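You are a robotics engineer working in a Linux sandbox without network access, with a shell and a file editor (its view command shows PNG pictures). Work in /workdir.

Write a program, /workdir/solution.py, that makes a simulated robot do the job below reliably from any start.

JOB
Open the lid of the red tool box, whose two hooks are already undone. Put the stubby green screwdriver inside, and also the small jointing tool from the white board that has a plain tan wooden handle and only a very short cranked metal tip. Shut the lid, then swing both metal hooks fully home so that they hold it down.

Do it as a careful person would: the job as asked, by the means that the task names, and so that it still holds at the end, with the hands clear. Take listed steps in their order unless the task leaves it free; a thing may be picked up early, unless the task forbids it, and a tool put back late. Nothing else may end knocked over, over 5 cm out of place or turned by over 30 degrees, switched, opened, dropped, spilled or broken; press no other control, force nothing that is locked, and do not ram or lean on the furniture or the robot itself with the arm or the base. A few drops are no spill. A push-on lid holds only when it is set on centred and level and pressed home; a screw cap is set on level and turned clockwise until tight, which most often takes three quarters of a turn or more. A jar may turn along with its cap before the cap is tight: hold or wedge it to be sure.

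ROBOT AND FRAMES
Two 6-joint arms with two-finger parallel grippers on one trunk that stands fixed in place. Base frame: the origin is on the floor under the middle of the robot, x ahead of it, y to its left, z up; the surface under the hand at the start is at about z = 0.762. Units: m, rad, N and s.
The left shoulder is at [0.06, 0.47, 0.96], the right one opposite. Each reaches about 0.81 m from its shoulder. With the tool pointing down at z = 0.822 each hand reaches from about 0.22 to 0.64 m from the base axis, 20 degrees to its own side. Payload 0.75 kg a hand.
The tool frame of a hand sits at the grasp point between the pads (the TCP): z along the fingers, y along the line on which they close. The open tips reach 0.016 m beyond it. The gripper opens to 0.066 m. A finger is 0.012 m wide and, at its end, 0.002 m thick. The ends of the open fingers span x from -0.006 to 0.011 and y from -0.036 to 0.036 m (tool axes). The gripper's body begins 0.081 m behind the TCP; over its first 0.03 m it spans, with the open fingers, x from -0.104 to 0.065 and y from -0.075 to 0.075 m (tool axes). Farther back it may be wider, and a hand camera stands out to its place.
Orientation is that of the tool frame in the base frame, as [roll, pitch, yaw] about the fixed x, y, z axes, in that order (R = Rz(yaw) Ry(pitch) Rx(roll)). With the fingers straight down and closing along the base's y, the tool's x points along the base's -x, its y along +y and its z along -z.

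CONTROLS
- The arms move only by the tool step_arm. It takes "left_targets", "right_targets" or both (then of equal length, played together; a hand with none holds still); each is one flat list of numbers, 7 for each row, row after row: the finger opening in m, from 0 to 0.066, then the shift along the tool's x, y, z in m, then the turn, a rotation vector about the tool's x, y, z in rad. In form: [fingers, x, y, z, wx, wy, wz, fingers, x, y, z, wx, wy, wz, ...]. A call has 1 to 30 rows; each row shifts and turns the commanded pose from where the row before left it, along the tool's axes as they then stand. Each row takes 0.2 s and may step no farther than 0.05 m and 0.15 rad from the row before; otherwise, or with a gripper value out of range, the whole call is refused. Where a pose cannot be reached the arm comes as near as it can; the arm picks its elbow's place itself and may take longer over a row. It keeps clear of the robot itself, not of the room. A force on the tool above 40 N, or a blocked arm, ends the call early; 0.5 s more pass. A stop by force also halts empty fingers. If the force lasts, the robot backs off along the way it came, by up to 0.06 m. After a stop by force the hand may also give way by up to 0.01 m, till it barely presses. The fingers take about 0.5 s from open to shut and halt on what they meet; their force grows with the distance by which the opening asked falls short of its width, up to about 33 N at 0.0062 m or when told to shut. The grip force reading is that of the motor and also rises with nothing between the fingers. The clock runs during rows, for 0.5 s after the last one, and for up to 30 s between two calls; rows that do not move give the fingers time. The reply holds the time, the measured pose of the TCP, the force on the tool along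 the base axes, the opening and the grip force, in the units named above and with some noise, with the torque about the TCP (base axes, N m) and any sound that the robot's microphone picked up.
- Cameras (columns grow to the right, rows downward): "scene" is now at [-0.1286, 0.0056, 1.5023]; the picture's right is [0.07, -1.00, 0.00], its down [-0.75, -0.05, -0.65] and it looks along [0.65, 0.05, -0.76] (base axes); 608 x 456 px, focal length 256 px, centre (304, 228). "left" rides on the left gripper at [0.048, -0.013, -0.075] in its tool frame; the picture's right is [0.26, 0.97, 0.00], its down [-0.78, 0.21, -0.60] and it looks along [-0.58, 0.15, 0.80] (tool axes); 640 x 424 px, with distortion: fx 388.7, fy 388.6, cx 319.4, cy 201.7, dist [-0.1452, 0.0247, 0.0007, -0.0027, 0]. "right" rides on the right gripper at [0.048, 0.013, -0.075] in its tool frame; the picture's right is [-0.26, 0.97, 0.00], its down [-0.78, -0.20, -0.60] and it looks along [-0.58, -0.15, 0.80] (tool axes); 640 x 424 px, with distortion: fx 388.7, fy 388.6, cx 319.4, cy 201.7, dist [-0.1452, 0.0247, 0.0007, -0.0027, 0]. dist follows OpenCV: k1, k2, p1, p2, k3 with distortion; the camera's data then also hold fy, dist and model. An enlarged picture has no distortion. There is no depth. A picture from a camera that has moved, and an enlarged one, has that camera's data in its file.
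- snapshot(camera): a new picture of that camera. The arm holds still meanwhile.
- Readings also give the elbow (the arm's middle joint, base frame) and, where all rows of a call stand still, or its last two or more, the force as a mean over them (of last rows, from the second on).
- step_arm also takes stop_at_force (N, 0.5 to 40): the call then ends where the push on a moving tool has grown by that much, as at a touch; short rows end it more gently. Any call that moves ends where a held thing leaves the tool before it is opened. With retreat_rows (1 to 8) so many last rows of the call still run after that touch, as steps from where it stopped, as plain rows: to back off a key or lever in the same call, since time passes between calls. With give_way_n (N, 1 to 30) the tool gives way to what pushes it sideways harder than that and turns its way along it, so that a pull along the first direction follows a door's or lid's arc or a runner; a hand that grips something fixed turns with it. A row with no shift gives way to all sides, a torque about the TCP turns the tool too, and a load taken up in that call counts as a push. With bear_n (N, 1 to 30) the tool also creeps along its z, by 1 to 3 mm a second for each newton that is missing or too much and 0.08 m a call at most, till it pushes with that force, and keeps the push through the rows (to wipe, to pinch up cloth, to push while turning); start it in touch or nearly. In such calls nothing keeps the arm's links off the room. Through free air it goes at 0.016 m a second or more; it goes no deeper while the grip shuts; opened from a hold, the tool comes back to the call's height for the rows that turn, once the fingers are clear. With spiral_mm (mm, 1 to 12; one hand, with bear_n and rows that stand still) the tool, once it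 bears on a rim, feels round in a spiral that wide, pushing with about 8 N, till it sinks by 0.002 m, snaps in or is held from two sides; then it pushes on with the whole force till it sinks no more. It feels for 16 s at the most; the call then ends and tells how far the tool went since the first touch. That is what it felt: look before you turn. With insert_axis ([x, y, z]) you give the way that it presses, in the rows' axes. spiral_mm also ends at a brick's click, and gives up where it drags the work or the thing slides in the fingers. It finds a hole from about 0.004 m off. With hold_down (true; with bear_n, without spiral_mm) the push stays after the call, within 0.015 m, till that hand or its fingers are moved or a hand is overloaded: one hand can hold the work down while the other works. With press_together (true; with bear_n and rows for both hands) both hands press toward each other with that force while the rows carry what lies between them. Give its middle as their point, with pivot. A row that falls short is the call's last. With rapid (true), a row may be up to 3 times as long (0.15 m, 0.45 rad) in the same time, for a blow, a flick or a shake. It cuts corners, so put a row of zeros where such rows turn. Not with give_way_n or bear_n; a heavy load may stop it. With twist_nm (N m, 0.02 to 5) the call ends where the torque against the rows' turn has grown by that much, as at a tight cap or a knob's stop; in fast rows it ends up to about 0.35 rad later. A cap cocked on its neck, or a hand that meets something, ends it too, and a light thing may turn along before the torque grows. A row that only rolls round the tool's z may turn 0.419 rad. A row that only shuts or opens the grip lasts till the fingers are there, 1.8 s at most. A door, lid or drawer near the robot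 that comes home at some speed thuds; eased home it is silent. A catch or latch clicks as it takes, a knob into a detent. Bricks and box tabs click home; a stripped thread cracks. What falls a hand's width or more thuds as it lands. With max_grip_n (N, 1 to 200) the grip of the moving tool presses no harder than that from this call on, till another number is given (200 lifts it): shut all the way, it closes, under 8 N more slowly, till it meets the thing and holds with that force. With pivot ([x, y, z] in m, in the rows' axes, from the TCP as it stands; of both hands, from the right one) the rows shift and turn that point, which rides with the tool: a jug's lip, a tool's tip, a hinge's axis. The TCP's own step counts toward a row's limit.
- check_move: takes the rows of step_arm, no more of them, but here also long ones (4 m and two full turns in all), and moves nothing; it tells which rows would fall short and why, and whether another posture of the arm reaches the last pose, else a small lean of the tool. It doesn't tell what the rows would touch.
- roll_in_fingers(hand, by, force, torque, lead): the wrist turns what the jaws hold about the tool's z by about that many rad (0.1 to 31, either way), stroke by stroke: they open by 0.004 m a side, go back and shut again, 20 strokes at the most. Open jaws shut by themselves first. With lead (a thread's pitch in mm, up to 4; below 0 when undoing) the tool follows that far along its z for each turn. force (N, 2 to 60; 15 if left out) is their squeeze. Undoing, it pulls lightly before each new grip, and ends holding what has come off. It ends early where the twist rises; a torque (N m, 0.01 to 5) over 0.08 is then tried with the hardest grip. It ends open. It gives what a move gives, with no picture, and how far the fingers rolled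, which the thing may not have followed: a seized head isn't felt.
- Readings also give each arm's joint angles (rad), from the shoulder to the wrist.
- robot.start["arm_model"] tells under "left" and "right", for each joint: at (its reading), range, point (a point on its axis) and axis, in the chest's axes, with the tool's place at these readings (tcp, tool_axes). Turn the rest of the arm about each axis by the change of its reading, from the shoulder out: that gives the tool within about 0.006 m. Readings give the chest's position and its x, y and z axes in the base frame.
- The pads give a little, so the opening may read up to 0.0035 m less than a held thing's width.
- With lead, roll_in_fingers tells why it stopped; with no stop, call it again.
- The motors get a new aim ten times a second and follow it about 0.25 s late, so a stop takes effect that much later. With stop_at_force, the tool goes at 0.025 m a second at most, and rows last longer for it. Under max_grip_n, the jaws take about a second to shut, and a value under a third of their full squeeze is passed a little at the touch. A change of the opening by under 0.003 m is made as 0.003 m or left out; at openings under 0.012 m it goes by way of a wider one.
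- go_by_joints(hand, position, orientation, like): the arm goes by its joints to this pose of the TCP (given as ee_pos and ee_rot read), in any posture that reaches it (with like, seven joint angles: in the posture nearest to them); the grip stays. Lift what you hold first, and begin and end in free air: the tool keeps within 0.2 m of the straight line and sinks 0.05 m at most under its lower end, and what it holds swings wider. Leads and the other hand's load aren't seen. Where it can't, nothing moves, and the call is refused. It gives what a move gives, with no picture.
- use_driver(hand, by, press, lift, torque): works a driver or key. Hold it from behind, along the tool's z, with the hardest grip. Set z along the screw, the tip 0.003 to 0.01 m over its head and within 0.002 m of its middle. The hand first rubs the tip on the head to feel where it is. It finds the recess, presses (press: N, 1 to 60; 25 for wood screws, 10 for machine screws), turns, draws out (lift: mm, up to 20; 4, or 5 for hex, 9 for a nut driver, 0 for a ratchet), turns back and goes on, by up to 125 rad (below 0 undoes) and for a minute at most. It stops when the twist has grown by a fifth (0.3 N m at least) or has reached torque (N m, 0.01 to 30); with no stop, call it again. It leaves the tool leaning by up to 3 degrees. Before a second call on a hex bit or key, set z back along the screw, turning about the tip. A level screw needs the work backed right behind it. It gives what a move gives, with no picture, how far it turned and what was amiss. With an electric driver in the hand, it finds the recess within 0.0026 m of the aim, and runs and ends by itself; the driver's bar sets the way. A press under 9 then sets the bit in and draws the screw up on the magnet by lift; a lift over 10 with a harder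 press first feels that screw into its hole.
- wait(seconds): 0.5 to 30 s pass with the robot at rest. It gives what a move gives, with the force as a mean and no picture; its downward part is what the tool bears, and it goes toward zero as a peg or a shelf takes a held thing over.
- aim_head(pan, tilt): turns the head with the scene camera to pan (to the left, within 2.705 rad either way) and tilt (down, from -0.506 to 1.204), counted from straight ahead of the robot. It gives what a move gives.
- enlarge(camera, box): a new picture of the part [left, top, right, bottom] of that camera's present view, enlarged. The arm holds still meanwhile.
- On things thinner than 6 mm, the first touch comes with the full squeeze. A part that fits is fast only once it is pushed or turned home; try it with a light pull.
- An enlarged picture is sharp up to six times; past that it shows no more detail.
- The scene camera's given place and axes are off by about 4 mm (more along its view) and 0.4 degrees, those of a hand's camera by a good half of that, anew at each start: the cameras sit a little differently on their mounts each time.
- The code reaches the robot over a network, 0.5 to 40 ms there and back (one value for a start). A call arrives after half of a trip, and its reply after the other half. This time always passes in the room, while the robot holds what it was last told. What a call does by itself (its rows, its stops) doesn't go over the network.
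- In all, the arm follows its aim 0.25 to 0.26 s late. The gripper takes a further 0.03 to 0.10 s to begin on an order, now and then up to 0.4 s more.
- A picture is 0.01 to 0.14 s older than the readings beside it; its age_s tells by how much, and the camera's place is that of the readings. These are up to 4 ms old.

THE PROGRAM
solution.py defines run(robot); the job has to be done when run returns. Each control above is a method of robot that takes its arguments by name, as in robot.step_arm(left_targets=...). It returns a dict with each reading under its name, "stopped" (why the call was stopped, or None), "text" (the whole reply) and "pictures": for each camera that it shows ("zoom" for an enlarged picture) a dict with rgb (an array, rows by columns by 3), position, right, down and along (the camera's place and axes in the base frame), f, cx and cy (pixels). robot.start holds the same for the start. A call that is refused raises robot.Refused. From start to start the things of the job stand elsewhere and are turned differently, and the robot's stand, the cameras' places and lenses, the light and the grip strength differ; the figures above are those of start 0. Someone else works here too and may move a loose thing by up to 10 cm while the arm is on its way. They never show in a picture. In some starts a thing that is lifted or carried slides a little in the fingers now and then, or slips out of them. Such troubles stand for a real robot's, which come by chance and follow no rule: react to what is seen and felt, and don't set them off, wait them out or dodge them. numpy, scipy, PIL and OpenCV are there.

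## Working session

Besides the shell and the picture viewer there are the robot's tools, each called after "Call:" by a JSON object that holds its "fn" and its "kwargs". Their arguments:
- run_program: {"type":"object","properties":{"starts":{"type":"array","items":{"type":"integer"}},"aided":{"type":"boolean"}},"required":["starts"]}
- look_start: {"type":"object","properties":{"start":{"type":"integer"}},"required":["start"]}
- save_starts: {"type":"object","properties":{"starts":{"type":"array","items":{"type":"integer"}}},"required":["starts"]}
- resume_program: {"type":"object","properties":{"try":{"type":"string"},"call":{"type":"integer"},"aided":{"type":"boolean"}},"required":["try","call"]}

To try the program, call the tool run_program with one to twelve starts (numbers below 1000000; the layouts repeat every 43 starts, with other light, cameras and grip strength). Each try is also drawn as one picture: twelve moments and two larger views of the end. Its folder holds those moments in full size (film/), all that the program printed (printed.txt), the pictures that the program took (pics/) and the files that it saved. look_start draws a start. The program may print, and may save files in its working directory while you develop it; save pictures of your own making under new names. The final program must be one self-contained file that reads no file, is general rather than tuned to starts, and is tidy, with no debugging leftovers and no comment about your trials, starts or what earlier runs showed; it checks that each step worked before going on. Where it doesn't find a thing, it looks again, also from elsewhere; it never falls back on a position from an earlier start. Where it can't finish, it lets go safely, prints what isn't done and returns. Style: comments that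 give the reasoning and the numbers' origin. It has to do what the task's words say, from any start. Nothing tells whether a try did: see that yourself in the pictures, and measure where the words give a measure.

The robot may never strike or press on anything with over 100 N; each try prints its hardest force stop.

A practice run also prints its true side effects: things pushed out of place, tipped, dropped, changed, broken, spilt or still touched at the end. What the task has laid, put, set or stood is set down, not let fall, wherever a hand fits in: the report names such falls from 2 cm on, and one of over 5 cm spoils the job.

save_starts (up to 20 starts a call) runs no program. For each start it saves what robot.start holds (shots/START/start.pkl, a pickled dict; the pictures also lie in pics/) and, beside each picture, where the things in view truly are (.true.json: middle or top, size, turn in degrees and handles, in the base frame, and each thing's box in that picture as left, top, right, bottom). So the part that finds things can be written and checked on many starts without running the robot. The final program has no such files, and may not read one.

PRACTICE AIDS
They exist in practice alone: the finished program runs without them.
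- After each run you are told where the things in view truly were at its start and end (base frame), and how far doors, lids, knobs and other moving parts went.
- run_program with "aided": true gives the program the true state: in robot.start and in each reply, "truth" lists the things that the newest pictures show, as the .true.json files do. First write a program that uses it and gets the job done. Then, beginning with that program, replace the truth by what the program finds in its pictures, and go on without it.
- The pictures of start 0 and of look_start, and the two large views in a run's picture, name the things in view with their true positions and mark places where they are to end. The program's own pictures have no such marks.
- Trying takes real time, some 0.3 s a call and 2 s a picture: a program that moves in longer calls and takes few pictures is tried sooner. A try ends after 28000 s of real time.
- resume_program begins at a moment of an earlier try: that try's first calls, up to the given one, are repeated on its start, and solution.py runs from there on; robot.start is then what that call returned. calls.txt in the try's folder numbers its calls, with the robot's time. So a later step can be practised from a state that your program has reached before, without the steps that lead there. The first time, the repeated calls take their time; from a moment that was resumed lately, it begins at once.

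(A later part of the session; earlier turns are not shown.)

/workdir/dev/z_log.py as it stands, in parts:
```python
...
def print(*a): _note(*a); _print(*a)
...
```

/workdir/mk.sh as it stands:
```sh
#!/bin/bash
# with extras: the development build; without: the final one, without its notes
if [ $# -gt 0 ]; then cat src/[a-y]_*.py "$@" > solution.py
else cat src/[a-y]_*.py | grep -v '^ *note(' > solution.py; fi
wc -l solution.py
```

View /workdir/runs/055_start720/film.png

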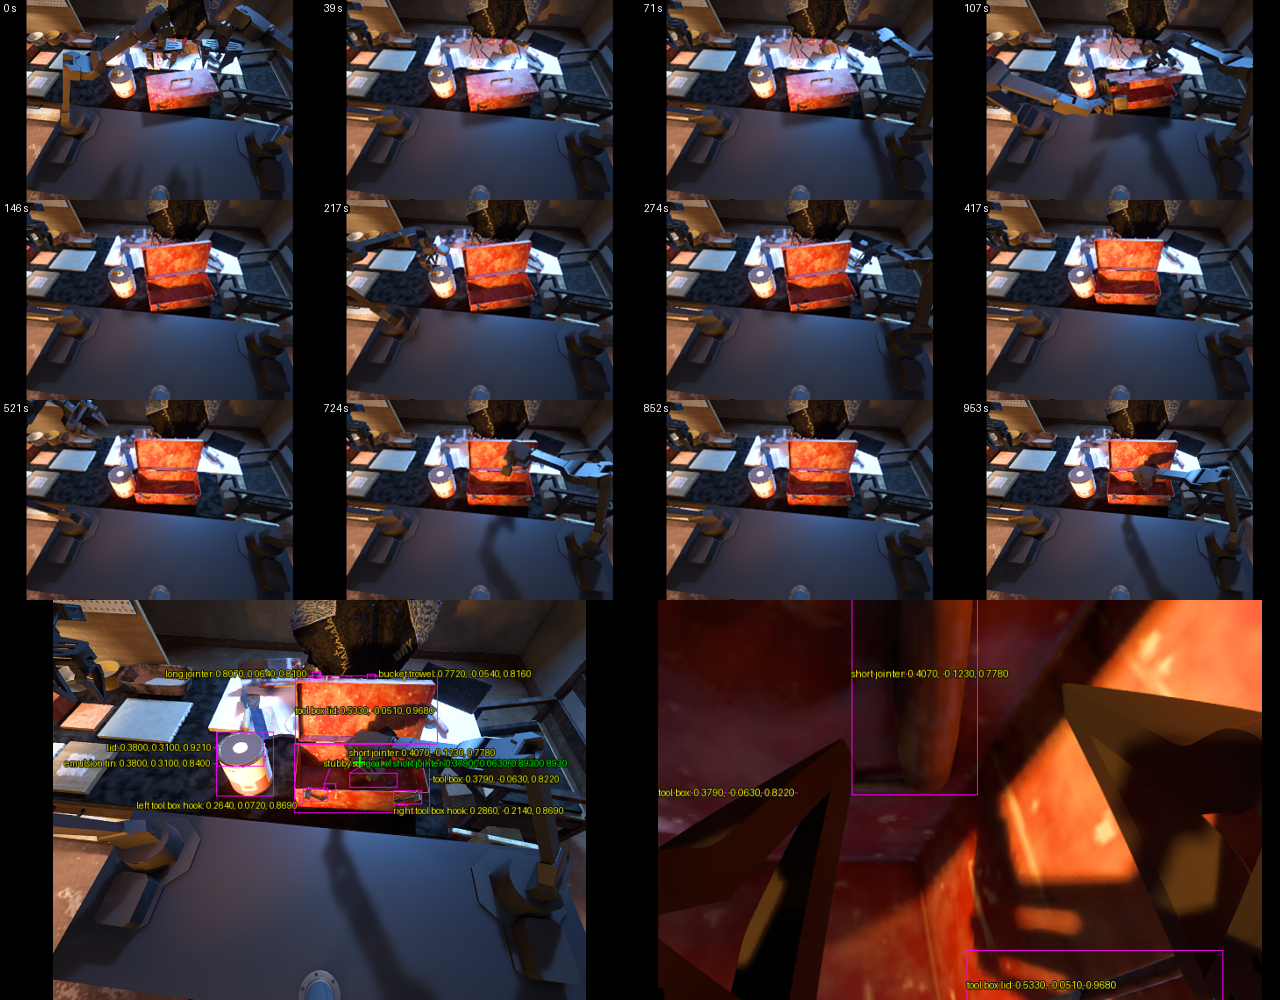

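```bash
cd /workdir && ls runs/055_start720/pics | grep png | sed 's/.png//' | tr '\n' ' '; echo; ls runs/055_start713/pics | grep png | sed 's/.png//'| tr '\n' ' '
```

```text
000_left 000_right 000_scene 006_zoom 007_zoom 008_zoom 012_left 015_left 022_right 026_right 030_zoom 031_zoom 033_zoom 037_left 040_zoom 041_zoom 043_zoom 044_zoom 048_right 052_zoom 053_zoom 059_right 070_left 086_zoom 087_zoom 092_left 095_left 097_left 108_zoom 109_zoom 111_zoom 115_left 119_zoom 120_zoom 124_left 127_left 129_left 139_left 140_zoom 150_left 154_zoom 155_zoom 161_right 164_right 168_right 179_right 189_right 192_zoom 193_zoom 198_left 206_right 222_zoom 223_zoom 227_right 231_zoom 232_zoom 233_zoom 236_right 237_zoom 238_zoom 241_right 244_right 247_right 251_right 254_right 257_right 264_left 270_right 273_right 276_right 279_right 284_left 290_right 295_left 298_left 303_right 309_left 314_right 317_right 322_left 325_left 328_left 334_right 337_right 340_right 345_left 348_left 351_left 357_right 360_right 366_left 369_left 374_zoom 375_zoom 379_left 388_right 402_zoom 403_zoom 408_left 411_zoom 412_zoom 413_zoom 417_right 418_zoom 419_zoom 423_right 429_left 434_right 437_right 440_right 443_right 446_right 452_left 455_left 460_right 463_right 468_left 471_left 477_right 482_left 485_left 490_right 493_right 498_left 501_left 506_right 512_left 517_right 520_right 525_left 528_left 533_right 538_left 544_right 547_right 552_left 557_right 560_zoom 561_zoom 565_right 568_right 570_right 
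000_left 000_right 000_scene 005_zoom 006_zoom 008_zoom 012_left 015_left 021_right 025_right 028_zoom 029_zoom 031_zoom 035_left 039_zoom 040_zoom 042_zoom 043_zoom 047_right 051_zoom 052_zoom 058_left 067_right 082_zoom 083_zoom 089_right 096_left 112_zoom 113_zoom 118_left 121_left 124_left 132_left 142_left 146_zoom 147_zoom 152_right 155_right 157_right 168_zoom 169_zoom 170_zoom 175_right 178_zoom 179_zoom 183_right 186_right 188_right 199_zoom 200_zoom 201_zoom 206_right 209_zoom 210_zoom 214_right 217_right 219_right 229_zoom 230_zoom 232_zoom 236_right 239_zoom 240_zoom 244_right 247_right 249_right 260_zoom 261_zoom 262_zoom 266_right 269_zoom 270_zoom 274_right 277_right 279_right 289_zoom 290_zoom 292_zoom 296_right 297_zoom 298_zoom 301_right 304_right 307_zoom 308_zoom 312_right 315_right 317_right 329_zoom 330_zoom 332_zoom 336_right 339_zoom 340_zoom 345_right 352_left 365_zoom 366_zoom 371_right 374_right 376_right 387_zoom 388_zoom 389_zoom 393_right 396_zoom 397_zoom 401_right 404_right 406_right 417_zoom 418_zoom 419_zoom 424_right 427_zoom 428_zoom 431_right 434_right 436_right 446_right 456_right 459_zoom 460_zoom 466_right 484_zoom 485_zoom 489_right 498_right 501_zoom 502_zoom 507_left 516_left 519_zoom 520_zoom 
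```

```bash
cd /workdir && cat > dev/sheet3.py <<'E'
import sys, glob, numpy as np, cv2
# usage: run start out cols pic pic ...
run,s,out,cols=sys.argv[1:5]; cols=int(cols); ims=[]
for k in sys.argv[5:]:
    f=glob.glob(f'runs/{run}_start{s}/pics/{int(k):03d}_*.png')[0]
    im=cv2.imread(f)
    w=1600//cols; im=cv2.resize(im,(w,w*2//3),interpolation=cv2.INTER_AREA)
    cv2.putText(im,f.split('/')[-1][:-4],(5,18),0,0.6,(0,255,255),2); ims.append(im)
while len(ims)%cols: ims.append(0*ims[0])
cv2.imwrite(out,np.vstack([np.hstack(ims[i:i+cols]) for i in range(0,len(ims),cols)]))
E
python dev/sheet3.py 055 720 /tmp/s720.png 3 168 179 189 192 193 198 227 231 236; sed -n 160,200p runs/055_start720/calls.txt | tr '\n' ';'
```

```text
160 314.6 s enlarge;161 320.1 s enlarge;162 351.1 s step_arm;163 351.1 s check_move;164 355.7 s step_arm;165 355.7 s snapshot;166 357.3 s step_arm;167 358.6 s step_arm;168 359.8 s step_arm;169 362.4 s step_arm;170 363.3 s step_arm;171 363.4 s check_move;172 367.0 s step_arm;173 367.0 s snapshot;174 368.8 s step_arm;175 370.1 s step_arm;176 372.6 s step_arm;177 376.8 s step_arm;178 381.1 s step_arm;179 382.0 s step_arm;180 382.9 s step_arm;181 384.3 s step_arm;182 385.6 s step_arm;183 385.7 s check_move;184 389.4 s step_arm;185 389.5 s check_move;186 393.7 s step_arm;187 393.7 s enlarge;188 399.1 s enlarge;189 404.1 s step_arm;190 404.2 s check_move;191 410.3 s step_arm;192 410.4 s snapshot;193 410.9 s check_move;194 416.8 s step_arm;195 416.9 s enlarge;196 422.2 s enlarge;197 422.9 s enlarge;198 424.2 s check_move;199 430.1 s step_arm;200 430.2 s snapshot;
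```

View /tmp/s720.png

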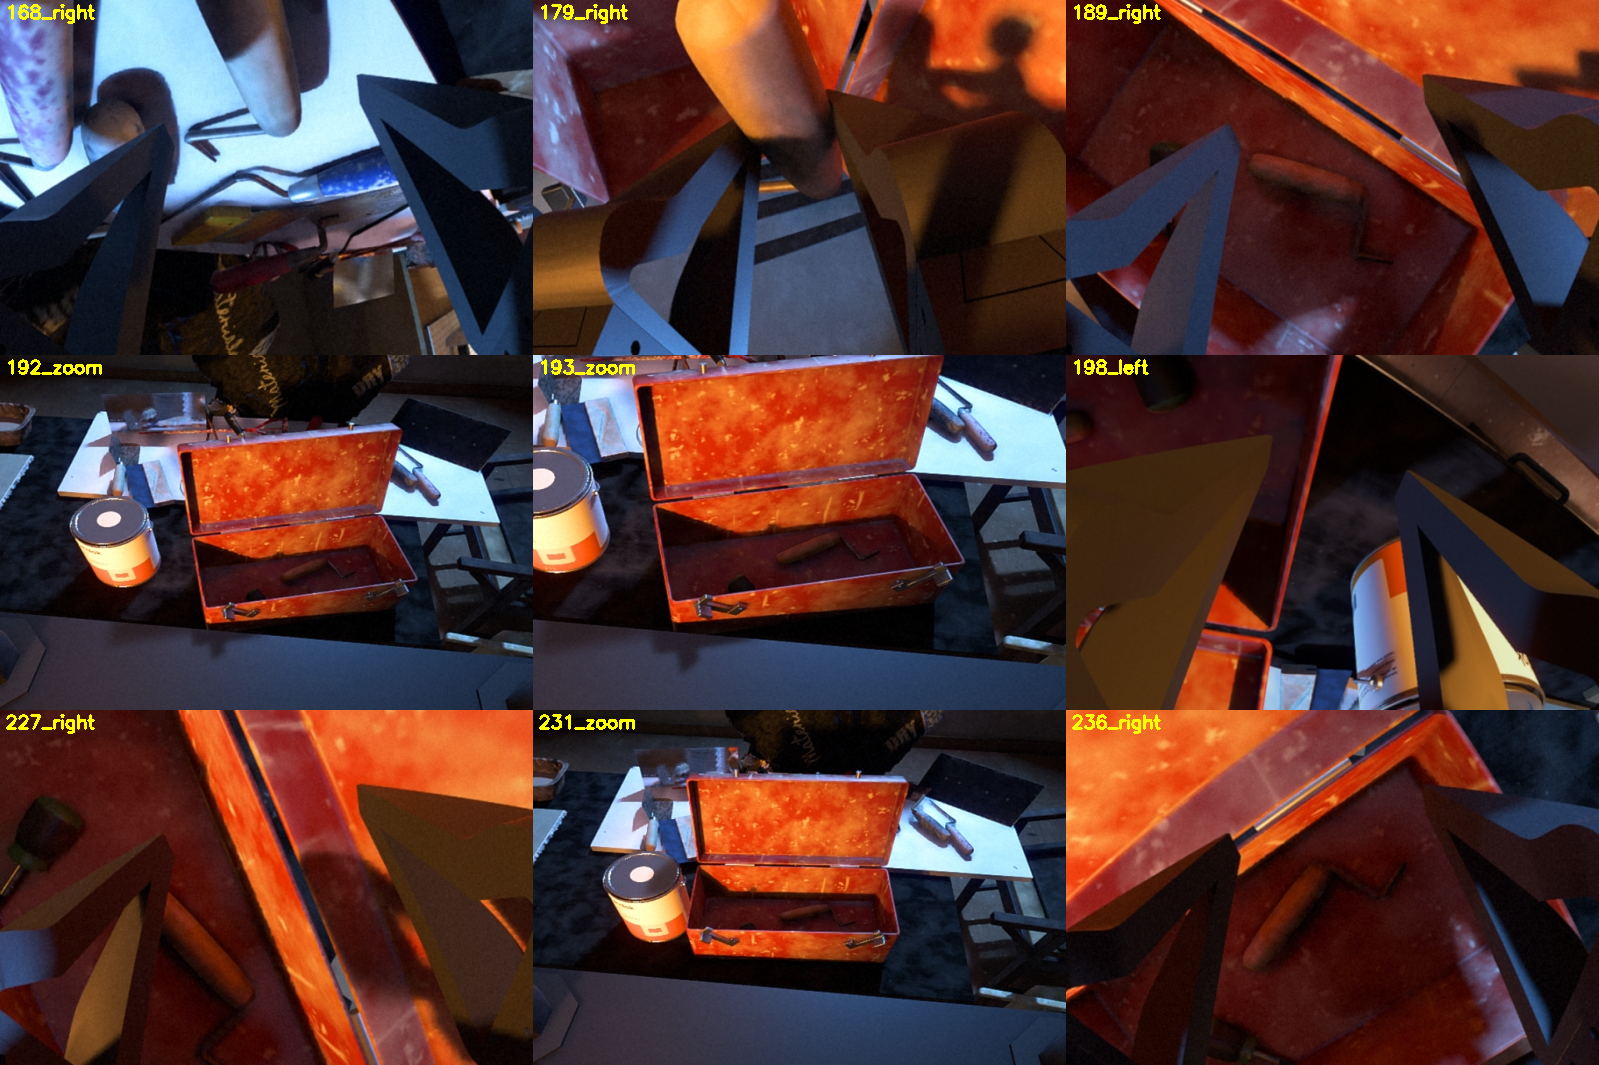

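```bash
cd /workdir && python dev/sheet3.py 055 713 /tmp/s713.png 4 152 155 157 175 183 186 188 206 214 217 219 236 244 247 249 266
```

```text
(no output)
```

View /tmp/s713.png

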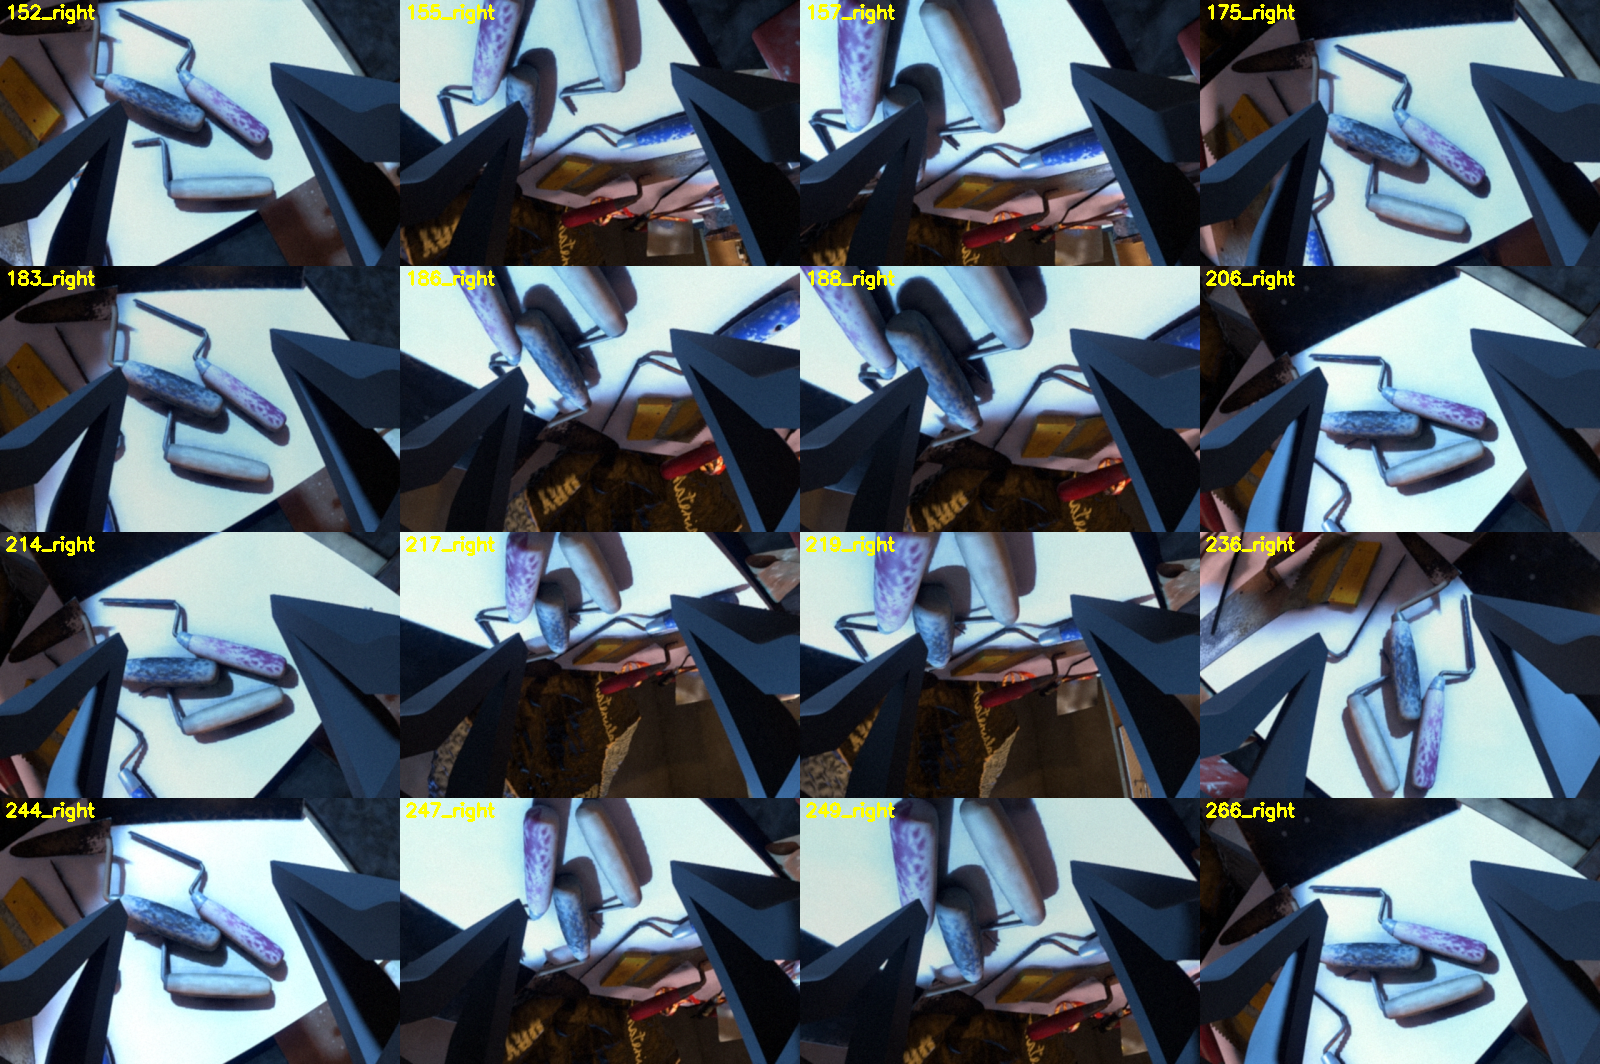

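```bash
cd /workdir && cat dev/z_log.py && ./mk.sh dev/z_log.py && sed -n 125,165p runs/055_start713/calls.txt | tr '\n' ';'
```

```text
# ======== development only: logging ========
import pickle, time, traceback
LOG = []; WHAT = ['']; TRUTH = {}; CALLS = [0]
np.set_printoptions(precision=3, suppress=True, linewidth=160)
def _note(*a):
    with open('notes.txt', 'a') as f: f.write('[%d] ' % CALLS[0] + ' '.join(str(x) for x in a) + '\n')
_print = print_ = print; note = _note
def print(*a): _note(*a); _print(*a)
class Spy:
    def __init__(s, r): s.r = r; s.start = r.start; s.Refused = r.Refused; s.eat(r.start)
    def eat(s, rep):
        for t in rep.get('truth') or []:
            old = TRUTH.get(t['name']); TRUTH[t['name']] = t; t['call'] = CALLS[0]
            if old and 'centre' in t and t['name'] not in ('tool box lid',) and 'hook' not in t['name'] and np.linalg.norm(np.subtract(old['centre'], t['centre'])) > 0.006: _note('  truth', t['name'], old['centre'], '->', t['centre'], t.get('yaw'))
    def __getattr__(s, n):
        def f(**k):
            CALLS[0] += 1; rep = getattr(s.r, n)(**k); s.eat(rep)
            if rep.get('stopped'): _note('STOPPED', rep['stopped'])
            for l in rep['text'].split('\n'):
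                if any(w in l for w in ('sound', 'heard', 'hear', 'short', 'out of reach')): _note('TEXT', l[:200])
            if n == 'step_arm':
                s.last = rep
                if WHAT[0].startswith(('open_lid', 'shut_', 'take_', 'slide')) and 'tool box' in TRUTH:
                    t = TRUTH['tool box']; hs = [h for h in ('left', 'right') if h + '_targets' in k]
                    with open('trace.txt', 'a') as f: print_(CALLS[0], WHAT[0], len(k[hs[0] + '_targets']) // 7, hs[0][0], np.round(np.array(rep[hs[0] + '_ee_pos']) * 1000, 1), 'box', np.round(np.array(t['centre']) * 1000).astype(int), t['yaw'], 'lid', TRUTH['tool box lid']['now'], 'F', round(np.linalg.norm(rep[hs[0] + '_force'])), [v['now'] for n_, v in TRUTH.items() if 'hook' in n_ and 'now' in v], file=f)
                F = max(np.linalg.norm(rep[h + '_force']) for h in ('left', 'right'))
                if F > 30: _note('force', round(F))
            return rep
        return f
def _wrap(cls, name, fmt=None):
    old = getattr(cls, name)
    def f(self, *a, **k):
        t = time.process_time()
        if not fmt: WHAT[0] = name + ''.join(' ' + x.name for x in a if hasattr(x, 'name')); _note('>', name, *[getattr(x, 'name', x) for x in a if not isinstance(x, (np.ndarray, Plan))])
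        r = old(self, *a, **k)
        if fmt: fmt(self, r, *a, **k)
        return r
    setattr(cls, name, f)
def _dev(self, p, data, camera):
    LOG.append(dict(call=CALLS[0], data={k: v for k, v in data.items() if k != 'rgb'}, jpg=cv2.imencode('.png', data['rgb'])[1], camera=camera, motors=p.motors, pose=p.pose, x=self.estimate.x.copy(), P=self.estimate.P.copy(), free=np.packbits(p.free > 0.99), lid=self.lid, truth=dict(TRUTH), places={t.name: p for t, p in self.places.items()}, tin=self.tin, held=self.held and (self.held.tool.name, self.held.side, self.held.grasp), hands={s: (a.pose, a.width) for s, a in self.arms.items()}, box=self.box, what=WHAT[0]))
    p.entry = LOG[-1]
def _learn(self, ok, p):
    e = ''
    if 'tool box' in TRUTH: e = ((self.box[:2, 3] - TRUTH['tool box']['centre'][:2]) * 1000).round(1), 'lid', TRUTH['tool box lid']['now']
    p.entry['pose'] = p.pose; p.entry['box'] = self.box
    _note('  learn', p.camera, ok, np.round(getattr(self.estimate, 'support', 0), 2), 'box', self.estimate.x[:2].round(4), np.degrees(self.estimate.x[2]).round(1), e); self.estimate.support = 0
_wrap(Job, 'develop', _dev); _wrap(Job, 'learn', _learn)
for n in ('survey', 'open_lid', 'shut_lid', 'pick', 'put', 'find', 'shut_hook', 'slide_box', 'calibrate', 'stow', 'take_handle', 'check_hook'): _wrap(Job, n)
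_run = run
def run(robot):
    try: _run(Spy(robot))
    except Exception: _print(traceback.format_exc()[-700:]); _note(traceback.format_exc())
    finally: pickle.dump(LOG, open('log.pkl', 'wb')); _note('cpu', round(time.process_time()))
2207 solution.py
125 288.4 s step_arm;126 288.5 s snapshot;127 288.7 s check_move;128 292.9 s step_arm;129 292.9 s snapshot;130 294.8 s step_arm;131 294.8 s snapshot;132 295.9 s step_arm;133 297.1 s step_arm;134 299.0 s step_arm;135 300.1 s step_arm;136 301.2 s step_arm;137 302.4 s step_arm;138 304.1 s step_arm;139 304.2 s check_move;140 308.1 s step_arm;141 308.1 s enlarge;142 314.1 s enlarge;143 314.9 s enlarge;144 317.8 s step_arm;145 317.9 s check_move;146 323.7 s step_arm;147 323.7 s snapshot;148 324.0 s check_move;149 329.7 s step_arm;150 329.8 s enlarge;151 335.6 s enlarge;152 352.1 s check_move;153 357.9 s step_arm;154 357.9 s snapshot;155 358.2 s check_move;156 363.1 s step_arm;157 363.1 s snapshot;158 365.3 s step_arm;159 365.3 s snapshot;160 366.4 s step_arm;161 367.5 s step_arm;162 369.4 s step_arm;163 370.6 s step_arm;164 371.5 s step_arm;165 372.8 s step_arm;
```

```bash
cd /workdir && cat src/b_plans.py
```

```text
# ---------------------------------------------------------------- ways to do each step
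# Each planner lays out a family of hand paths and lets best_plan choose.  The small costs
# prefer upright, central holds where reach and clearance leave the choice.
FLIPS = (0, np.pi)
BAR_OPENING = 0.04                 # leaves 14 mm on either side of the handle's bar
RELAY = np.radians(27)             # lid angle at which a finger fits well under its edge


def plan_handle(box, room, first, last, sides):
    """Hold the lid's handle while the lid goes from one angle to another.

    The round bar rolls between the pads, so the hand need not turn as far as the lid does.
    The path: standing off, the swing, standing off.
    """
    lean, pitch0, pitch1, flip, along = grid(degrees(-50, 50, 10), degrees(-40, 40, 10),
                                             degrees(-30, 50, 10), FLIPS, (-0.025, 0, 0.025))
    along = along * (1 + 0.5 * (along * lean < -0.005))    # tips that lean inward miss the posts
    t = np.linspace(0, 1, 3 + int(abs(last - first) / 0.3))
    angles = first + t * (last - first)
    pitch = pitch0[:, None] + t * (pitch1 - pitch0)[:, None]
    swing = (box @ lid_pose(angles) @ shift(BAR_Z * Z) @ slide(1, along)[:, None] @ turn(1, pitch)
             @ (turn(0, lean) @ DOWN @ turn(2, flip + np.pi / 2) @ slide(2, 0.002))[:, None])
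    off = slide(2, -0.07)
    cost = 0.002 * np.abs(pitch1 - pitch0) + 0.002 * (pitch0 ** 2 + pitch1 ** 2 + lean ** 2)
    openings = [BAR_OPENING] * 2 + [2 * BAR_R] * (len(t) - 2) + [BAR_OPENING] * 2
    scenes = [room + box_solids(box, a, handle=False) for a in np.r_[first, angles, last]]
    # An open finger that meets both a post and the lid jams between them.
    for step, angle in (1, first), (-2, last):
        scenes[step] += [block(box @ lid_pose(angle), (-0.01, end * (BAR_HALF - 0.013), LID_TOP),
                               (0.01, end * (BAR_HALF + 0.01), BAR_Z + 0.01), 4) for end in ENDS]
    return best_plan(chain(swing[:, 0] @ off, swing, swing[:, -1] @ off),
                     cost + 0.02 * np.abs(along), openings, scenes, sides)


def plan_fork(box, room, holder, side):
    """Carry the lid between RELAY and wide open with the open fingers astride its front wall.

    holder is the other arm, which has the lid's handle at the lower end of this swing.
    The path: standing off, the swing upward, standing off.  The swing's second pose is 12 mm
    higher than its first, where the lower finger just bears the lid.
    """
    lean, lag0, lag1, flip, along, deeper = grid(
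        degrees(-50, 50, 10), degrees(-10, 30, 10), degrees(10, 50, 10), FLIPS,
        (-0.165, -0.14, -0.075, -0.04, 0, 0.04, 0.075, 0.14, 0.165), (0, 0.012, 0.024))
    t = np.r_[0, 0.045, np.linspace(0, 1, 7)[1:]]
    angles = RELAY + t * (LID_OPEN - RELAY)
    # A pad that slips under the lid's weight drags the light box along, so the hand turns with
    # the lid until that is nearly upright, and lags behind only from there.
    late = np.maximum(1.5 * t - 0.5, 0)
    lag = lag0[:, None] + late * (lag1 - lag0)[:, None]
    astride = (shift([HALF_W, 0, (RIM + LID_TOP) / 2]) @ slide(0, -np.outer(deeper, late))
               @ slide(1, along)[:, None] @ turn(1, lag + np.pi / 2)
               @ (turn(0, lean) @ DOWN @ turn(2, flip + np.pi / 2) @ slide(2, 0.02))[:, None])
    # Past upright the lid rests on the outer finger, which has to reach 15 mm over its edge.
    tips = place(astride[:, -1], [TIP + Y * OPEN / 2, TIP - Y * OPEN / 2]) - HINGE
    overlap = (np.hypot(HALF_W - HINGE[0], LID_TOP - RIM)
               - np.hypot(tips[..., 0], tips[..., 2]).max(1))
    cost = 0.002 * (lag0 ** 2 + lag1 ** 2 + lean ** 2) + 2 * np.maximum(0.015 - overlap, 0)
    swing = lid_pose(angles) @ astride
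    # The fingers come and go square to the hinge, lest one catch on the lid's end wall.
    off = shift(-0.065 * unit(swing[..., :3, 2] * [1, 0, 1])) @ swing
    scenes = [room + box_solids(box, a) for a in np.r_[RELAY, angles, LID_OPEN]]
    scenes[:3] = [solids + holder for solids in scenes[:3]]
    return best_plan(box @ chain(off[:, 0], swing, off[:, -1]), cost, [OPEN] * 10, scenes, [side])


def plan_lid(box, room):
    """Plans for the handle and, where one hand can't follow it all the way, for the fork."""
    alone = plan_handle(box, room, 0, LID_OPEN, (LEFT, RIGHT))
    options = [(merit(alone), alone, None)]
    for side in (LEFT, RIGHT) if merit(alone) < 0.01 else ():
        handle = plan_handle(box, room, 0, RELAY, [side])
        if handle:
            holder = arm_solids(side, joints(side, handle.path[-2])[0])
            fork = plan_fork(box, room, holder, -side)
            options.append((min(merit(handle), merit(fork)), handle, fork))
    return max(options, key=lambda option: option[0])


def plan_hook(box, room, end, undone=HOOK_UNDONE, seed=0):
    """Push a hook's tab along its arc with one finger tip, from the angle undone to home.

    The path: standing off, a finger's width outside the tab, the arc.  The solid tab is kept
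    12 mm ahead of the tip throughout, so that no other part of the hand meets it much sooner.
    Behind the box there is too little room and reach for a grid, so a random search finds the
    hand's lean, tilt and roll and the tip's place on the tab, at both ends of the arc.
    """
    t = np.linspace(0, 1, 5)
    angles = (1 - t) * (undone + 0.25)
    hooks = box @ hook_pose(end, angles)
    parts = HOOK_PARTS * [1, end, 1]
    # A finger that came down on the hook would swing it farther open, so it gives it a wide berth.
    berth = np.outer(t == 0, [0, 0.007 * end, 0.007])
    fixed = room + box_solids(box, 0, hooks=False)
    scenes = [fixed + [block(box @ hook_pose(end, undone), *part) for part in parts]] * 2
    scenes += [fixed + [block(box @ hook_pose(end, a - 0.23), *parts[3], 1.5)] for a in angles[1:]]
    body = np.array([ball for ball in hand_balls(OPEN) if ball[2] < -0.075])

    def lay_out(states, finger):
        lean, tilt, roll, proud, radius = (np.c_[1 - t, t] @ states).transpose(2, 0, 1)
        hand = turn(2, yaw_of(box)) @ turn(0, -end * lean) @ turn(1, tilt) @ DOWN @ turn(2, roll)
        tips = hooks @ shift(np.stack([proud, 0 * proud + parts[3, 1, 1], radius], -1) + berth)
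        arc = shift(tips[..., :3, 3]) @ hand @ shift(-TIP - finger * Y * OPEN / 2)
        # The tip pushes best with its end or its flat pad, so either should face along the arc.
        ahead = (-end * hooks[:, :3, 1:2] * hand[..., :3, :3]).sum(-2)
        facing = np.hypot(np.maximum(ahead[..., 2], 0), np.maximum(-finger * ahead[..., 1], 0))
        cost = (0.01 * (1 - facing) + 80 * (proud - 0.018) ** 2 + 80 * (radius - 0.051) ** 2
                + 0.0005 * lean ** 2).max(1) + 0.003 * np.ptp(states, axis=1).sum(1)
        # The gripper's body may jut out over the board, so it keeps 10 mm above what lies there.
        lowest = (place(arc, body[:, :3])[..., 2] - body[:, 3]).min((1, 2))
        cost += np.maximum(CLUTTER_TOP + 0.01 - lowest, 0)
        return chain(arc[:, 0] @ slide(2, -0.06), arc), cost

    random, plans = np.random.default_rng(seed), []
    for side, finger in itertools.product(NAME, (-1, 1)):
        states = random.uniform([-0.5, -0.3, -np.pi, 0.018, 0.051], [1.5, 0.8, np.pi, 0.022, 0.056],
                                (1000, 1, 5)).repeat(2, 1)
        for spread in np.geomspace(1, 0.05, 8):
            paths, cost = lay_out(states, finger)
            worth = merits(side, paths, [OPEN] * 6, scenes) - cost
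            best = np.argsort(-worth)[:12]
            if worth[best[0]] < -0.02 - 0.1 * spread:
                break
            steps = random.normal(size=(12, 15, 1, 5)) + 0.5 * random.normal(size=(12, 15, 2, 5))
            steps[:, 0] = 0
            steps *= [0.2, 0.1, 0.25, 0.002, 0.002]
            states = np.concatenate(states[best, None] + spread * steps)
        plans.append(Plan(worth[best[0]], side, OPEN, paths[best[0]]))
    return max(plans, key=merit)


def plan_picks(tool, pose, room, site=0):
    """Ways to take a lying tool by its handle, the best one for each lean of each hand.

    The finger tips go a few millimetres past the handle's axis, if possible at the site wished
    (-1 to 1 along the handle).  They open 11 mm a side: enough for the aim's error, and narrow
    enough for tools that lie beside.  Close to a wall they open less, so that the hand can lean
    away from it without one finger digging into the ground.
    The path: standing off with the camera on the tool, above it, at it, lifted.
    """
    pose = on_bench(*pose[:2, 3], yaw_of(pose), pose[2, 3])
    under = block(pose, (-0.07, -0.07, -0.2), (0.07, 0.07, -tool.radius), 3)
    plans = []
    for gap, rolls, dips in ((0.011, degrees(-14, 14, 7), tool.radius - np.array([0.005, 0.008])),
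                             (0.006, degrees(-32, 32, 8), [0.004])):
        skew, roll, along, dip = grid(degrees(-20, 20, 10), rolls,
                                      np.array([-0.5, -0.2, 0, 0.2, 0.5]) * tool.half, dips)
        for side, pitch, flip in itertools.product(NAME, degrees(-60, 60, 10), FLIPS):
            hold = (pose @ slide(0, along) @ turn(2, skew) @ turn(0, roll) @ slide(2, -dip)
                    @ turn(1, pitch) @ DOWN @ turn(2, flip) @ shift(-TIP))
            over = slide(2, 0.04) @ hold
            # Leaning fingers cross the axis beside their tips, and hold poorly where it tapers.
            girth = np.interp(along + dip * np.tan(pitch), *zip(*tool.outline))
            cost = (0.004 * pitch ** 2 + 0.015 * roll ** 2 + 0.03 * skew ** 2 + max(dips) - dip
                    + 0.1 * np.abs(along - site * tool.half) * (1 + 2 * abs(site)) + (0.011 - gap)
                    + 3 * np.maximum(tool.radius - 0.001 - girth, 0))
            paths = chain(over @ shift([0.02, 0, -0.05]), over, hold, slide(2, 0.07) @ hold)
            plans += best_plans(paths, cost, [2 * (tool.radius + gap)] * 4, [room + [under]] * 4,
                                [side])
        if max(map(merit, plans), default=-1) > 0.005:
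            break
    return sorted(plans, key=merit, reverse=True)


def grasp_of(pose, hand):
    """The hand's pose in the tool's frame, once the closing pads have squared the tool up."""
    held = inv(pose) @ hand
    skew = np.arctan(-held[0, 1] / held[1, 1])
    along = place(held, [TIP])[0, 0]
    return slide(0, along) @ turn(2, -skew) @ slide(0, -along) @ held


def plan_put(tool, grasp, box, room, side):
    """Lay a tool on the floor of the open box; grasp is the hand's pose in the tool's frame.

    The path runs from the floor up to above the rim.
    """
    # Where the hand can't lean as it did at the pick, the tool is set down on one end, with
    # its middle at most 2 cm higher than it will lie.
    slants = np.array([0, -0.5, 0.5, -1, 1]) * 0.024 / (tool.half + 0.016)
    x, y, yaw, slant, roll, aslant = grid(
        np.linspace(-0.04, 0.04, 5), np.linspace(-0.14, 0.14, 11), degrees(0, 345, 15),
        slants, degrees(-12, 12, 12), (0, 0.6))
    rest = lying(tool, np.array([0, 0, 0, 0, grasp[2, 2] > 0]))
    closing = (rest @ grasp)[:3, 1]        # roll counts from where this line is level
    laid = turn(2, yaw) @ turn(1, slant) @ turn(0, roll - np.arctan(closing[2] / closing[1])) @ rest
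    balls = tool_balls(tool, np.eye(4))
    height = WALL + 0.002 - (place(laid, balls[:, :3])[..., 2] - balls[:, 3]).min(1)
    down = box @ shift(np.c_[x, y, height]) @ laid @ grasp
    way = Z - aslant[:, None] * down[:, :3, 2] * [1, 1, 0]
    cost = 0.3 * (height - WALL - 0.002 - tool.radius) + 0.01 * (slant ** 2 + roll ** 2)
    solids = [slab(TABLE, 3)] + room + box_solids(box, LID_OPEN)
    return best_plan(chain(*(shift(up * way) @ down for up in (0, 0.05, 0.1, 0.15))),
                     cost + 0.002 * aslant + 0.005 * np.abs(y), [2 * tool.radius + 0.018] * 4,
                     [solids] * 4, [side], tool_balls(tool, inv(grasp)))


def plan_stow(tool, pose, box, room, site=0, enough=0.012):
    """The merit of the best pick that also lets the hand lay the tool in the box, and that pick.

    What a pick would lack even with no box there is not counted against the box's place.
    """
    excused = 0.012 - min(max(map(merit, plan_picks(tool, pose, room, site)), default=0), 0.012)
    best, failed = (-1, None), []
    for pick in plan_picks(tool, pose, room + box_solids(box, LID_OPEN), site):
        if best[0] >= min(pick.merit + excused, enough):
            break
        if any(pick.side == other.side and apart(pick.path[2], other.path[2])[1] < 0.4
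               for other in failed):
            continue
        put = plan_put(tool, grasp_of(pose, pick.path[2]), box, room, pick.side)
        if put:
            best = max(best, (min(pick.merit + excused, put.merit), pick), key=lambda b: b[0])
        else:
            failed.append(pick)
    return best


def plan_slide(first, last, room):
    """Slide the open box from one pose to another, with a hand pinching each of its end walls.

    Returns a plan for each end, or None.  The path: standing off, the way, standing off.
    """
    t = np.linspace(0, 1, 5)
    boxes = np.array([between(first, last, share) for share in t])
    gaps = clearance(place(boxes, OUTLINE), 0, room)
    if gaps.min() < min(gaps[0] - 0.001, 0.01):
        return [None]
    scenes = [room + box_solids(box, LID_OPEN) for box in (first, *boxes, last)]
    across, pitch, lean0, lean1, depth, flip = grid(
        np.linspace(-0.06, 0.06, 7), degrees(-35, 35, 7), *[degrees(-28, 28, 7)] * 2,
        (0.012, 0.02), FLIPS)
    lean = lean0[:, None] + t * (lean1 - lean0)[:, None]
    cost = (0.002 * pitch ** 2 + 0.01 * (lean0 ** 2 + lean1 ** 2) + 0.02 * np.abs(across)
            + 0.3 * (0.02 - depth))
    half = slide(2, -depth / 2)            # a leaning pinch centres half way down to the tips
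    pinch = ((slide(0, across) @ half)[:, None] @ turn(0, lean)
             @ (half @ turn(1, pitch) @ DOWN @ turn(2, flip) @ shift(-TIP))[:, None])
    plans = []
    for end in ENDS:
        way = boxes @ shift([0, end * (HALF_L - WALL / 2), RIM]) @ pinch
        off = way @ slide(2, -0.06)
        plans.append(best_plan(chain(off[:, 0], way, off[:, -1]), cost, [BAR_OPENING] * 7, scenes,
                               [LEFT if end * first[1, 1] > 0 else RIGHT]))
    return plans


def plan_view(target, distance, wish, side, mount, near, solids):
    """Put a hand's camera so that it sees the target, if possible along the direction wished.

    mount is the camera's pose on the hand; near are joint angles not to stray far from.
    """
    heading, tilt, roll, farther = grid(degrees(0, 340, 20), degrees(5, 65, 10),
                                        degrees(0, 340, 20), (1, 1.25))
    camera = (shift(target) @ turn(2, heading) @ turn(1, np.pi - tilt) @ turn(2, roll)
              @ slide(2, -distance * farther))
    sight = camera[:, :3, 2]
    hand = camera @ turn(0, 0.15) @ inv(mount)     # low in the picture the fingers are wider apart
    cost = (0.05 * (1 - sight @ unit(wish)) + 0.01 * (farther - 1)
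            + 0.001 * ((joints(side, hand)[0] - near) ** 2).sum(1))
    cost += hidden(np.asarray(target) + 0.02 * Z, camera[:, :3, 3], solids) * 0.05
    padded = [(into, half + 0.015, weight) for into, half, weight in solids]
    return best_plan(hand[:, None], cost, [OPEN], [padded], [side])


def explore(start, goal, free):
    """Yields the corners of winding ways between two postures; free tells which legs are clear.

    A tree of short legs grows at random from each end, until a straight leg joins the two.
    Corners that prove needless are left out.
    """
    def legs(first, last, steps):
        return np.linspace(first, last, steps, axis=-2)

    random, trees = np.random.default_rng(0), ([[start]], [[goal]])
    for _ in range(60):
        for tree in trees:
            tips = np.array([branch[-1] for branch in tree])
            aims = random.normal(tree[0][0], 0.8, (80, 6))
            nearest = np.linalg.norm(aims[:, None] - tips, axis=2).argmin(1)
            grown = tips[nearest] + random.uniform(0.1, 0.4, (80, 1)) * unit(aims - tips[nearest])
            clear = free(legs(tips[nearest], grown, 6))
            tree += [tree[i] + [q] for i, q in zip(nearest[clear], grown[clear])]
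        for _ in range(20):
            there, back = (tree[random.integers(len(tree) // 2, len(tree))] for tree in trees)
            if free(legs(there[-1], back[-1], 12)) and free(legs(there[-1], back[-1], 80)):
                corners, kept = there + back[::-1], [0]
                while kept[-1] < len(corners) - 1:
                    clear = free(legs(corners[kept[-1]], corners, 80))
                    kept.append(max([kept[-1] + 1, *np.flatnonzero(clear)]))
                yield np.array(corners)[kept]


def plan_travels(side, start, goal, opening, solids, load=None):
    """Yields the joint angles along free ways between two postures, the short ones first.

    The straight way competes with detours over two corners: above its ends, or at random and
    mostly upward.  A way keeps 25 mm clear, or else 10 mm, and less near an end that is itself
    closer to something.  A load is carried low and not beyond its way's ends, where the bench
    may end too.
    """
    def tips(q):
        return tool_pose(side, q)[..., :3, 3]

    def spare(q):
        same, reach = joints(side, tool_pose(side, q))
        return np.where(np.abs(same - q).max(-1) < 1e-4, reach, -1).min(-1)

    def gaps(q):
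        """The gaps from the arm, and from each ball of its load, to each solid."""
        arm = arm_balls(side, q, opening)
        found = [clearance(*arm, [solid])[..., None] for solid in solids]
        if load is not None:
            centres = place(tool_pose(side, q), load[:, :3])[..., None, :]
            found += [clearance(centres, load[:, 3:], [solid]) for solid in solids]
        return np.concatenate(found, -1)

    def free(ways, margin):
        far = np.linalg.norm(tips(ways)[..., None, :] - ends, axis=-1, keepdims=True)
        wanted = np.minimum((at_ends - 0.002 + 6 * margin * far).min(-2), margin)
        return (gaps(ways) > wanted).all((-2, -1)) & (spare(ways) > least)

    ends, at_ends = tips([start, goal]), gaps([start, goal])
    least = min(spare([start, goal]), 0) - 0.005
    random, count = np.random.default_rng(0), 2000
    shares = np.c_[random.choice([0, 0.3], count), random.choice([0.7, 1], count)][..., None]
    detours = random.normal([0, -0.5, 0.1, 0, 0, 0], [0.4, 0.4, 0.5, 0.5, 0.4, 0.3], (count, 2, 6))
    detours *= np.linspace(0, 1, count)[:, None, None]
    heights = np.array(grid(*[np.linspace(0, 0.25, 6)] * 2)).T
    corners = np.r_[start + shares * (goal - start) + detours,
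                    joints(side, slide(2, heights) @ tool_pose(side, [start, goal]))[0]]
    usable = spare(corners) > 0
    usable[0] = True
    corners = np.array([[start, *pair, goal] for pair in corners[usable]])
    ways = interp1d(range(4), corners, axis=1)(np.linspace(0, 3, 145))
    coarse = ways[:, ::8]
    track = tips(coarse)
    cost = (np.linalg.norm(np.diff(track, axis=1), axis=2).sum(1)
            + 0.2 * np.linalg.norm(np.diff(corners, axis=1), axis=2).sum(1))
    if load is not None:
        cost += np.abs(track - np.clip(track, ends.min(0), ends.max(0))).max(1) @ [3, 20, 3]
    batches = np.array_split(np.argsort(cost), 1 + len(cost) // 20)
    for margin, batch in itertools.product((0.025, 0.01), batches):
        yield from (way for way in ways[batch[free(coarse[batch], margin)]] if free(way, margin))
    for margin in (0.01, 0.005):
        for corners in explore(start, goal, partial(free, margin=margin)):
            yield interp1d(np.linspace(0, 1, len(corners)), corners, axis=0)(np.linspace(0, 1, 145))
```

```bash
cd /workdir && cat > dev/probe.py <<'E'
import numpy as np
def show(tag, r):
    print(tag, r.get('right_ee_pos'), r.get('right_ee_rot'), r.get('right_grip_width'), r.get('right_force'))
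    for t in r.get('truth') or []:
        if 'joint' in t['name'] or 'point' in t['name']: print('   ', t['name'], t.get('centre'), t.get('yaw'))
def run(robot):
    show('start', robot.start)
    show('snap', robot.snapshot(camera='right'))
    show('zoom', robot.enlarge(camera='scene', box=[380, 130, 500, 220]))
    show('grip', robot.step_arm(right_targets=[0,0,0,0,0,0,0], max_grip_n=200))
    show('snap', robot.snapshot(camera='right'))
E
cp dev/probe.py solution.py
```

```text
(no output)
```

Call:
{"fn": "resume_program", "kwargs": {"try": "055_start713", "call": 135, "aided": true}}

```text
start 713: the program ran to its end; ended at 301 s after 4 calls; force stops 0; side effects: none; picture: runs/056_start713/film.png
truly, at the start (base frame, m): tool box lid middle [0.445, -0.15, 0.915], turned to -0.0 degrees (shut 0.0, open 105.0); stubby screwdriver middle [0.38, 0.21, 0.939], turned -90.0 degrees; tool box middle [0.445, -0.15, 0.822], turned 80.0 degrees; short jointer middle [0.674, -0.433, 0.792], turned 67.0 degrees; lid middle [0.38, 0.21, 0.921], turned -90.0 degrees; emulsion tin middle [0.38, 0.21, 0.84], turned -90.0 degrees
truly, at the end (base frame, m): tool box lid middle [0.271, -0.17, 0.968], turned to 105.0 degrees (shut 0.0, open 105.0); stubby screwdriver middle [0.472, -0.113, 0.783], turned -65.0 degrees; tool box middle [0.423, -0.15, 0.822], turned 97.0 degrees; short jointer middle [0.697, -0.426, 0.792], turned 54.0 degrees; right tool box hook middle [0.509, 0.005, 0.869], turned to 51.0 degrees (shut 0.0, open 80.0); left tool box hook middle [0.545, -0.278, 0.869], turned to 51.1 degrees (shut 0.0, open 80.0); pointing jointer middle [0.781, -0.472, 0.792], turned 31.0 degrees; flat jointer middle [0.772, -0.293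, 0.793], turned 6.0 degrees; tongue trowel middle [0.847, -0.366, 0.799], turned 59.0 degrees; tan rag middle [0.564, -0.213, 0.765], its own corners [[0.588, -0.122, 0.768], [0.509, -0.244, 0.762], [0.589, -0.302, 0.767], [0.511, -0.182, 0.762]], 63% lying open; notched spreader middle [0.856, -0.236, 0.785], turned 107.0 degrees; finishing trowel middle [0.928, -0.558, 0.803], turned -121.0 degrees; bucket trowel middle [0.772, -0.154, 0.816], turned 161.0 degrees; lid middle [0.38, 0.21, 0.921], turned -90.0 degrees
truly, parts that move: tool box lid turns from 0 (shut) to 105 (open) degrees: -0 at the start, -0 to 105 on the way, 105 at the end; right tool box hook turns from 0 (shut) to 80 (open) degrees: 51 at the start, 51 to 51 on the way, 51 at the end; left tool box hook turns from 0 (shut) to 80 (open) degrees: 51.1 at the start, 51.1 to 51.1 on the way, 51.1 at the end
start [0.6477, -0.4405, 0.8183] [-3.13, 0.34, -2.103] 0.0479 [19.3, -0.9, -5.9]
    short jointer [0.702, -0.425, 0.792] 66.0
    pointing jointer [0.781, -0.472, 0.792] 31.0
    flat jointer [0.772, -0.293, 0.793] 6.0
snap None None None None
    short jointer [0.702, -0.425, 0.792] 66.0
    pointing jointer [0.781, -0.472, 0.792] 31.0
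    flat jointer [0.772, -0.293, 0.793] 6.0
zoom None None None None
    short jointer [0.702, -0.425, 0.792] 66.0
    pointing jointer [0.781, -0.472, 0.792] 31.0
    flat jointer [0.772, -0.293, 0.793] 6.0
grip [0.6482, -0.4404, 0.8215] [-3.128, 0.342, -2.101] 0.0 [-3.5, 0.1, -6.3]
    short jointer [0.697, -0.426, 0.792] 54.0
    pointing jointer [0.781, -0.472, 0.792] 31.0
    flat jointer [0.772, -0.293, 0.793] 6.0
snap None None None None
    short jointer [0.697, -0.426, 0.792] 54.0
    pointing jointer [0.781, -0.472, 0.792] 31.0
    flat jointer [0.772, -0.293, 0.793] 6.0
```

```bash
cd /workdir && cat > dev/probe.py <<'E'
import numpy as np
def show(tag, r):
    print(tag, r.get('right_ee_pos'), r.get('right_ee_rot'), r.get('right_grip_width'), r.get('right_force'))
    for t in r.get('truth') or []:
        if 'short joint' in t['name']: print('   ', t['name'], t.get('centre'), t.get('yaw'))
def run(robot):
    show('start', robot.start)
    show('snap', robot.snapshot(camera='right'))
E
cp dev/probe.py solution.py
```

```text
(no output)
```

Call:
{"fn": "resume_program", "kwargs": {"try": "055_start713", "call": 130, "aided": true}}

```text
start 713: the program ran to its end; ended at 295 s after 1 calls; force stops 0; side effects: none; picture: runs/057_start713/film.png
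truly, at the start (base frame, m): tool box lid middle [0.445, -0.15, 0.915], turned to -0.0 degrees (shut 0.0, open 105.0); stubby screwdriver middle [0.38, 0.21, 0.939], turned -90.0 degrees; tool box middle [0.445, -0.15, 0.822], turned 80.0 degrees; short jointer middle [0.674, -0.433, 0.792], turned 67.0 degrees; lid middle [0.38, 0.21, 0.921], turned -90.0 degrees; emulsion tin middle [0.38, 0.21, 0.84], turned -90.0 degrees
truly, at the end (base frame, m): tool box lid middle [0.271, -0.17, 0.968], turned to 105.0 degrees (shut 0.0, open 105.0); stubby screwdriver middle [0.472, -0.113, 0.783], turned -65.0 degrees; tool box middle [0.423, -0.15, 0.822], turned 97.0 degrees; short jointer middle [0.703, -0.424, 0.792], turned 67.0 degrees; right tool box hook middle [0.509, 0.005, 0.869], turned to 51.0 degrees (shut 0.0, open 80.0); left tool box hook middle [0.545, -0.278, 0.869], turned to 51.1 degrees (shut 0.0, open 80.0); pointing jointer middle [0.781, -0.472, 0.792], turned 31.0 degrees; flat jointer middle [0.772, -0.293, 0.793], turned 6.0 degrees; tongue trowel middle [0.847, -0.366, 0.799], turned 59.0 degrees; tan rag middle [0.564, -0.213, 0.765], its own corners [[0.588, -0.122, 0.768], [0.509, -0.244, 0.762], [0.589, -0.302, 0.767], [0.511, -0.182, 0.762]], 63% lying open; finishing trowel middle [0.928, -0.558, 0.803], turned -121.0 degrees; notched spreader middle [0.856, -0.236, 0.785], turned 107.0 degrees; bucket trowel middle [0.772, -0.154, 0.816], turned 161.0 degrees; lid middle [0.38, 0.21, 0.921], turned -90.0 degrees
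truly, parts that move: tool box lid turns from 0 (shut) to 105 (open) degrees: -0 at the start, -0 to 105 on the way, 105 at the end; right tool box hook turns from 0 (shut) to 80 (open) degrees: 51 at the start, 51 to 51 on the way, 51 at the end; left tool box hook turns from 0 (shut) to 80 (open) degrees: 51.1 at the start, 51.1 to 51.1 on the way, 51.1 at the end
start [0.6365, -0.454, 0.8546] [-3.135, 0.342, -2.073] 0.0658 [0.3, -0.5, 5.4]
    short jointer [0.703, -0.424, 0.792] 67.0
snap None None None None
    short jointer [0.703, -0.424, 0.792] 67.0
```

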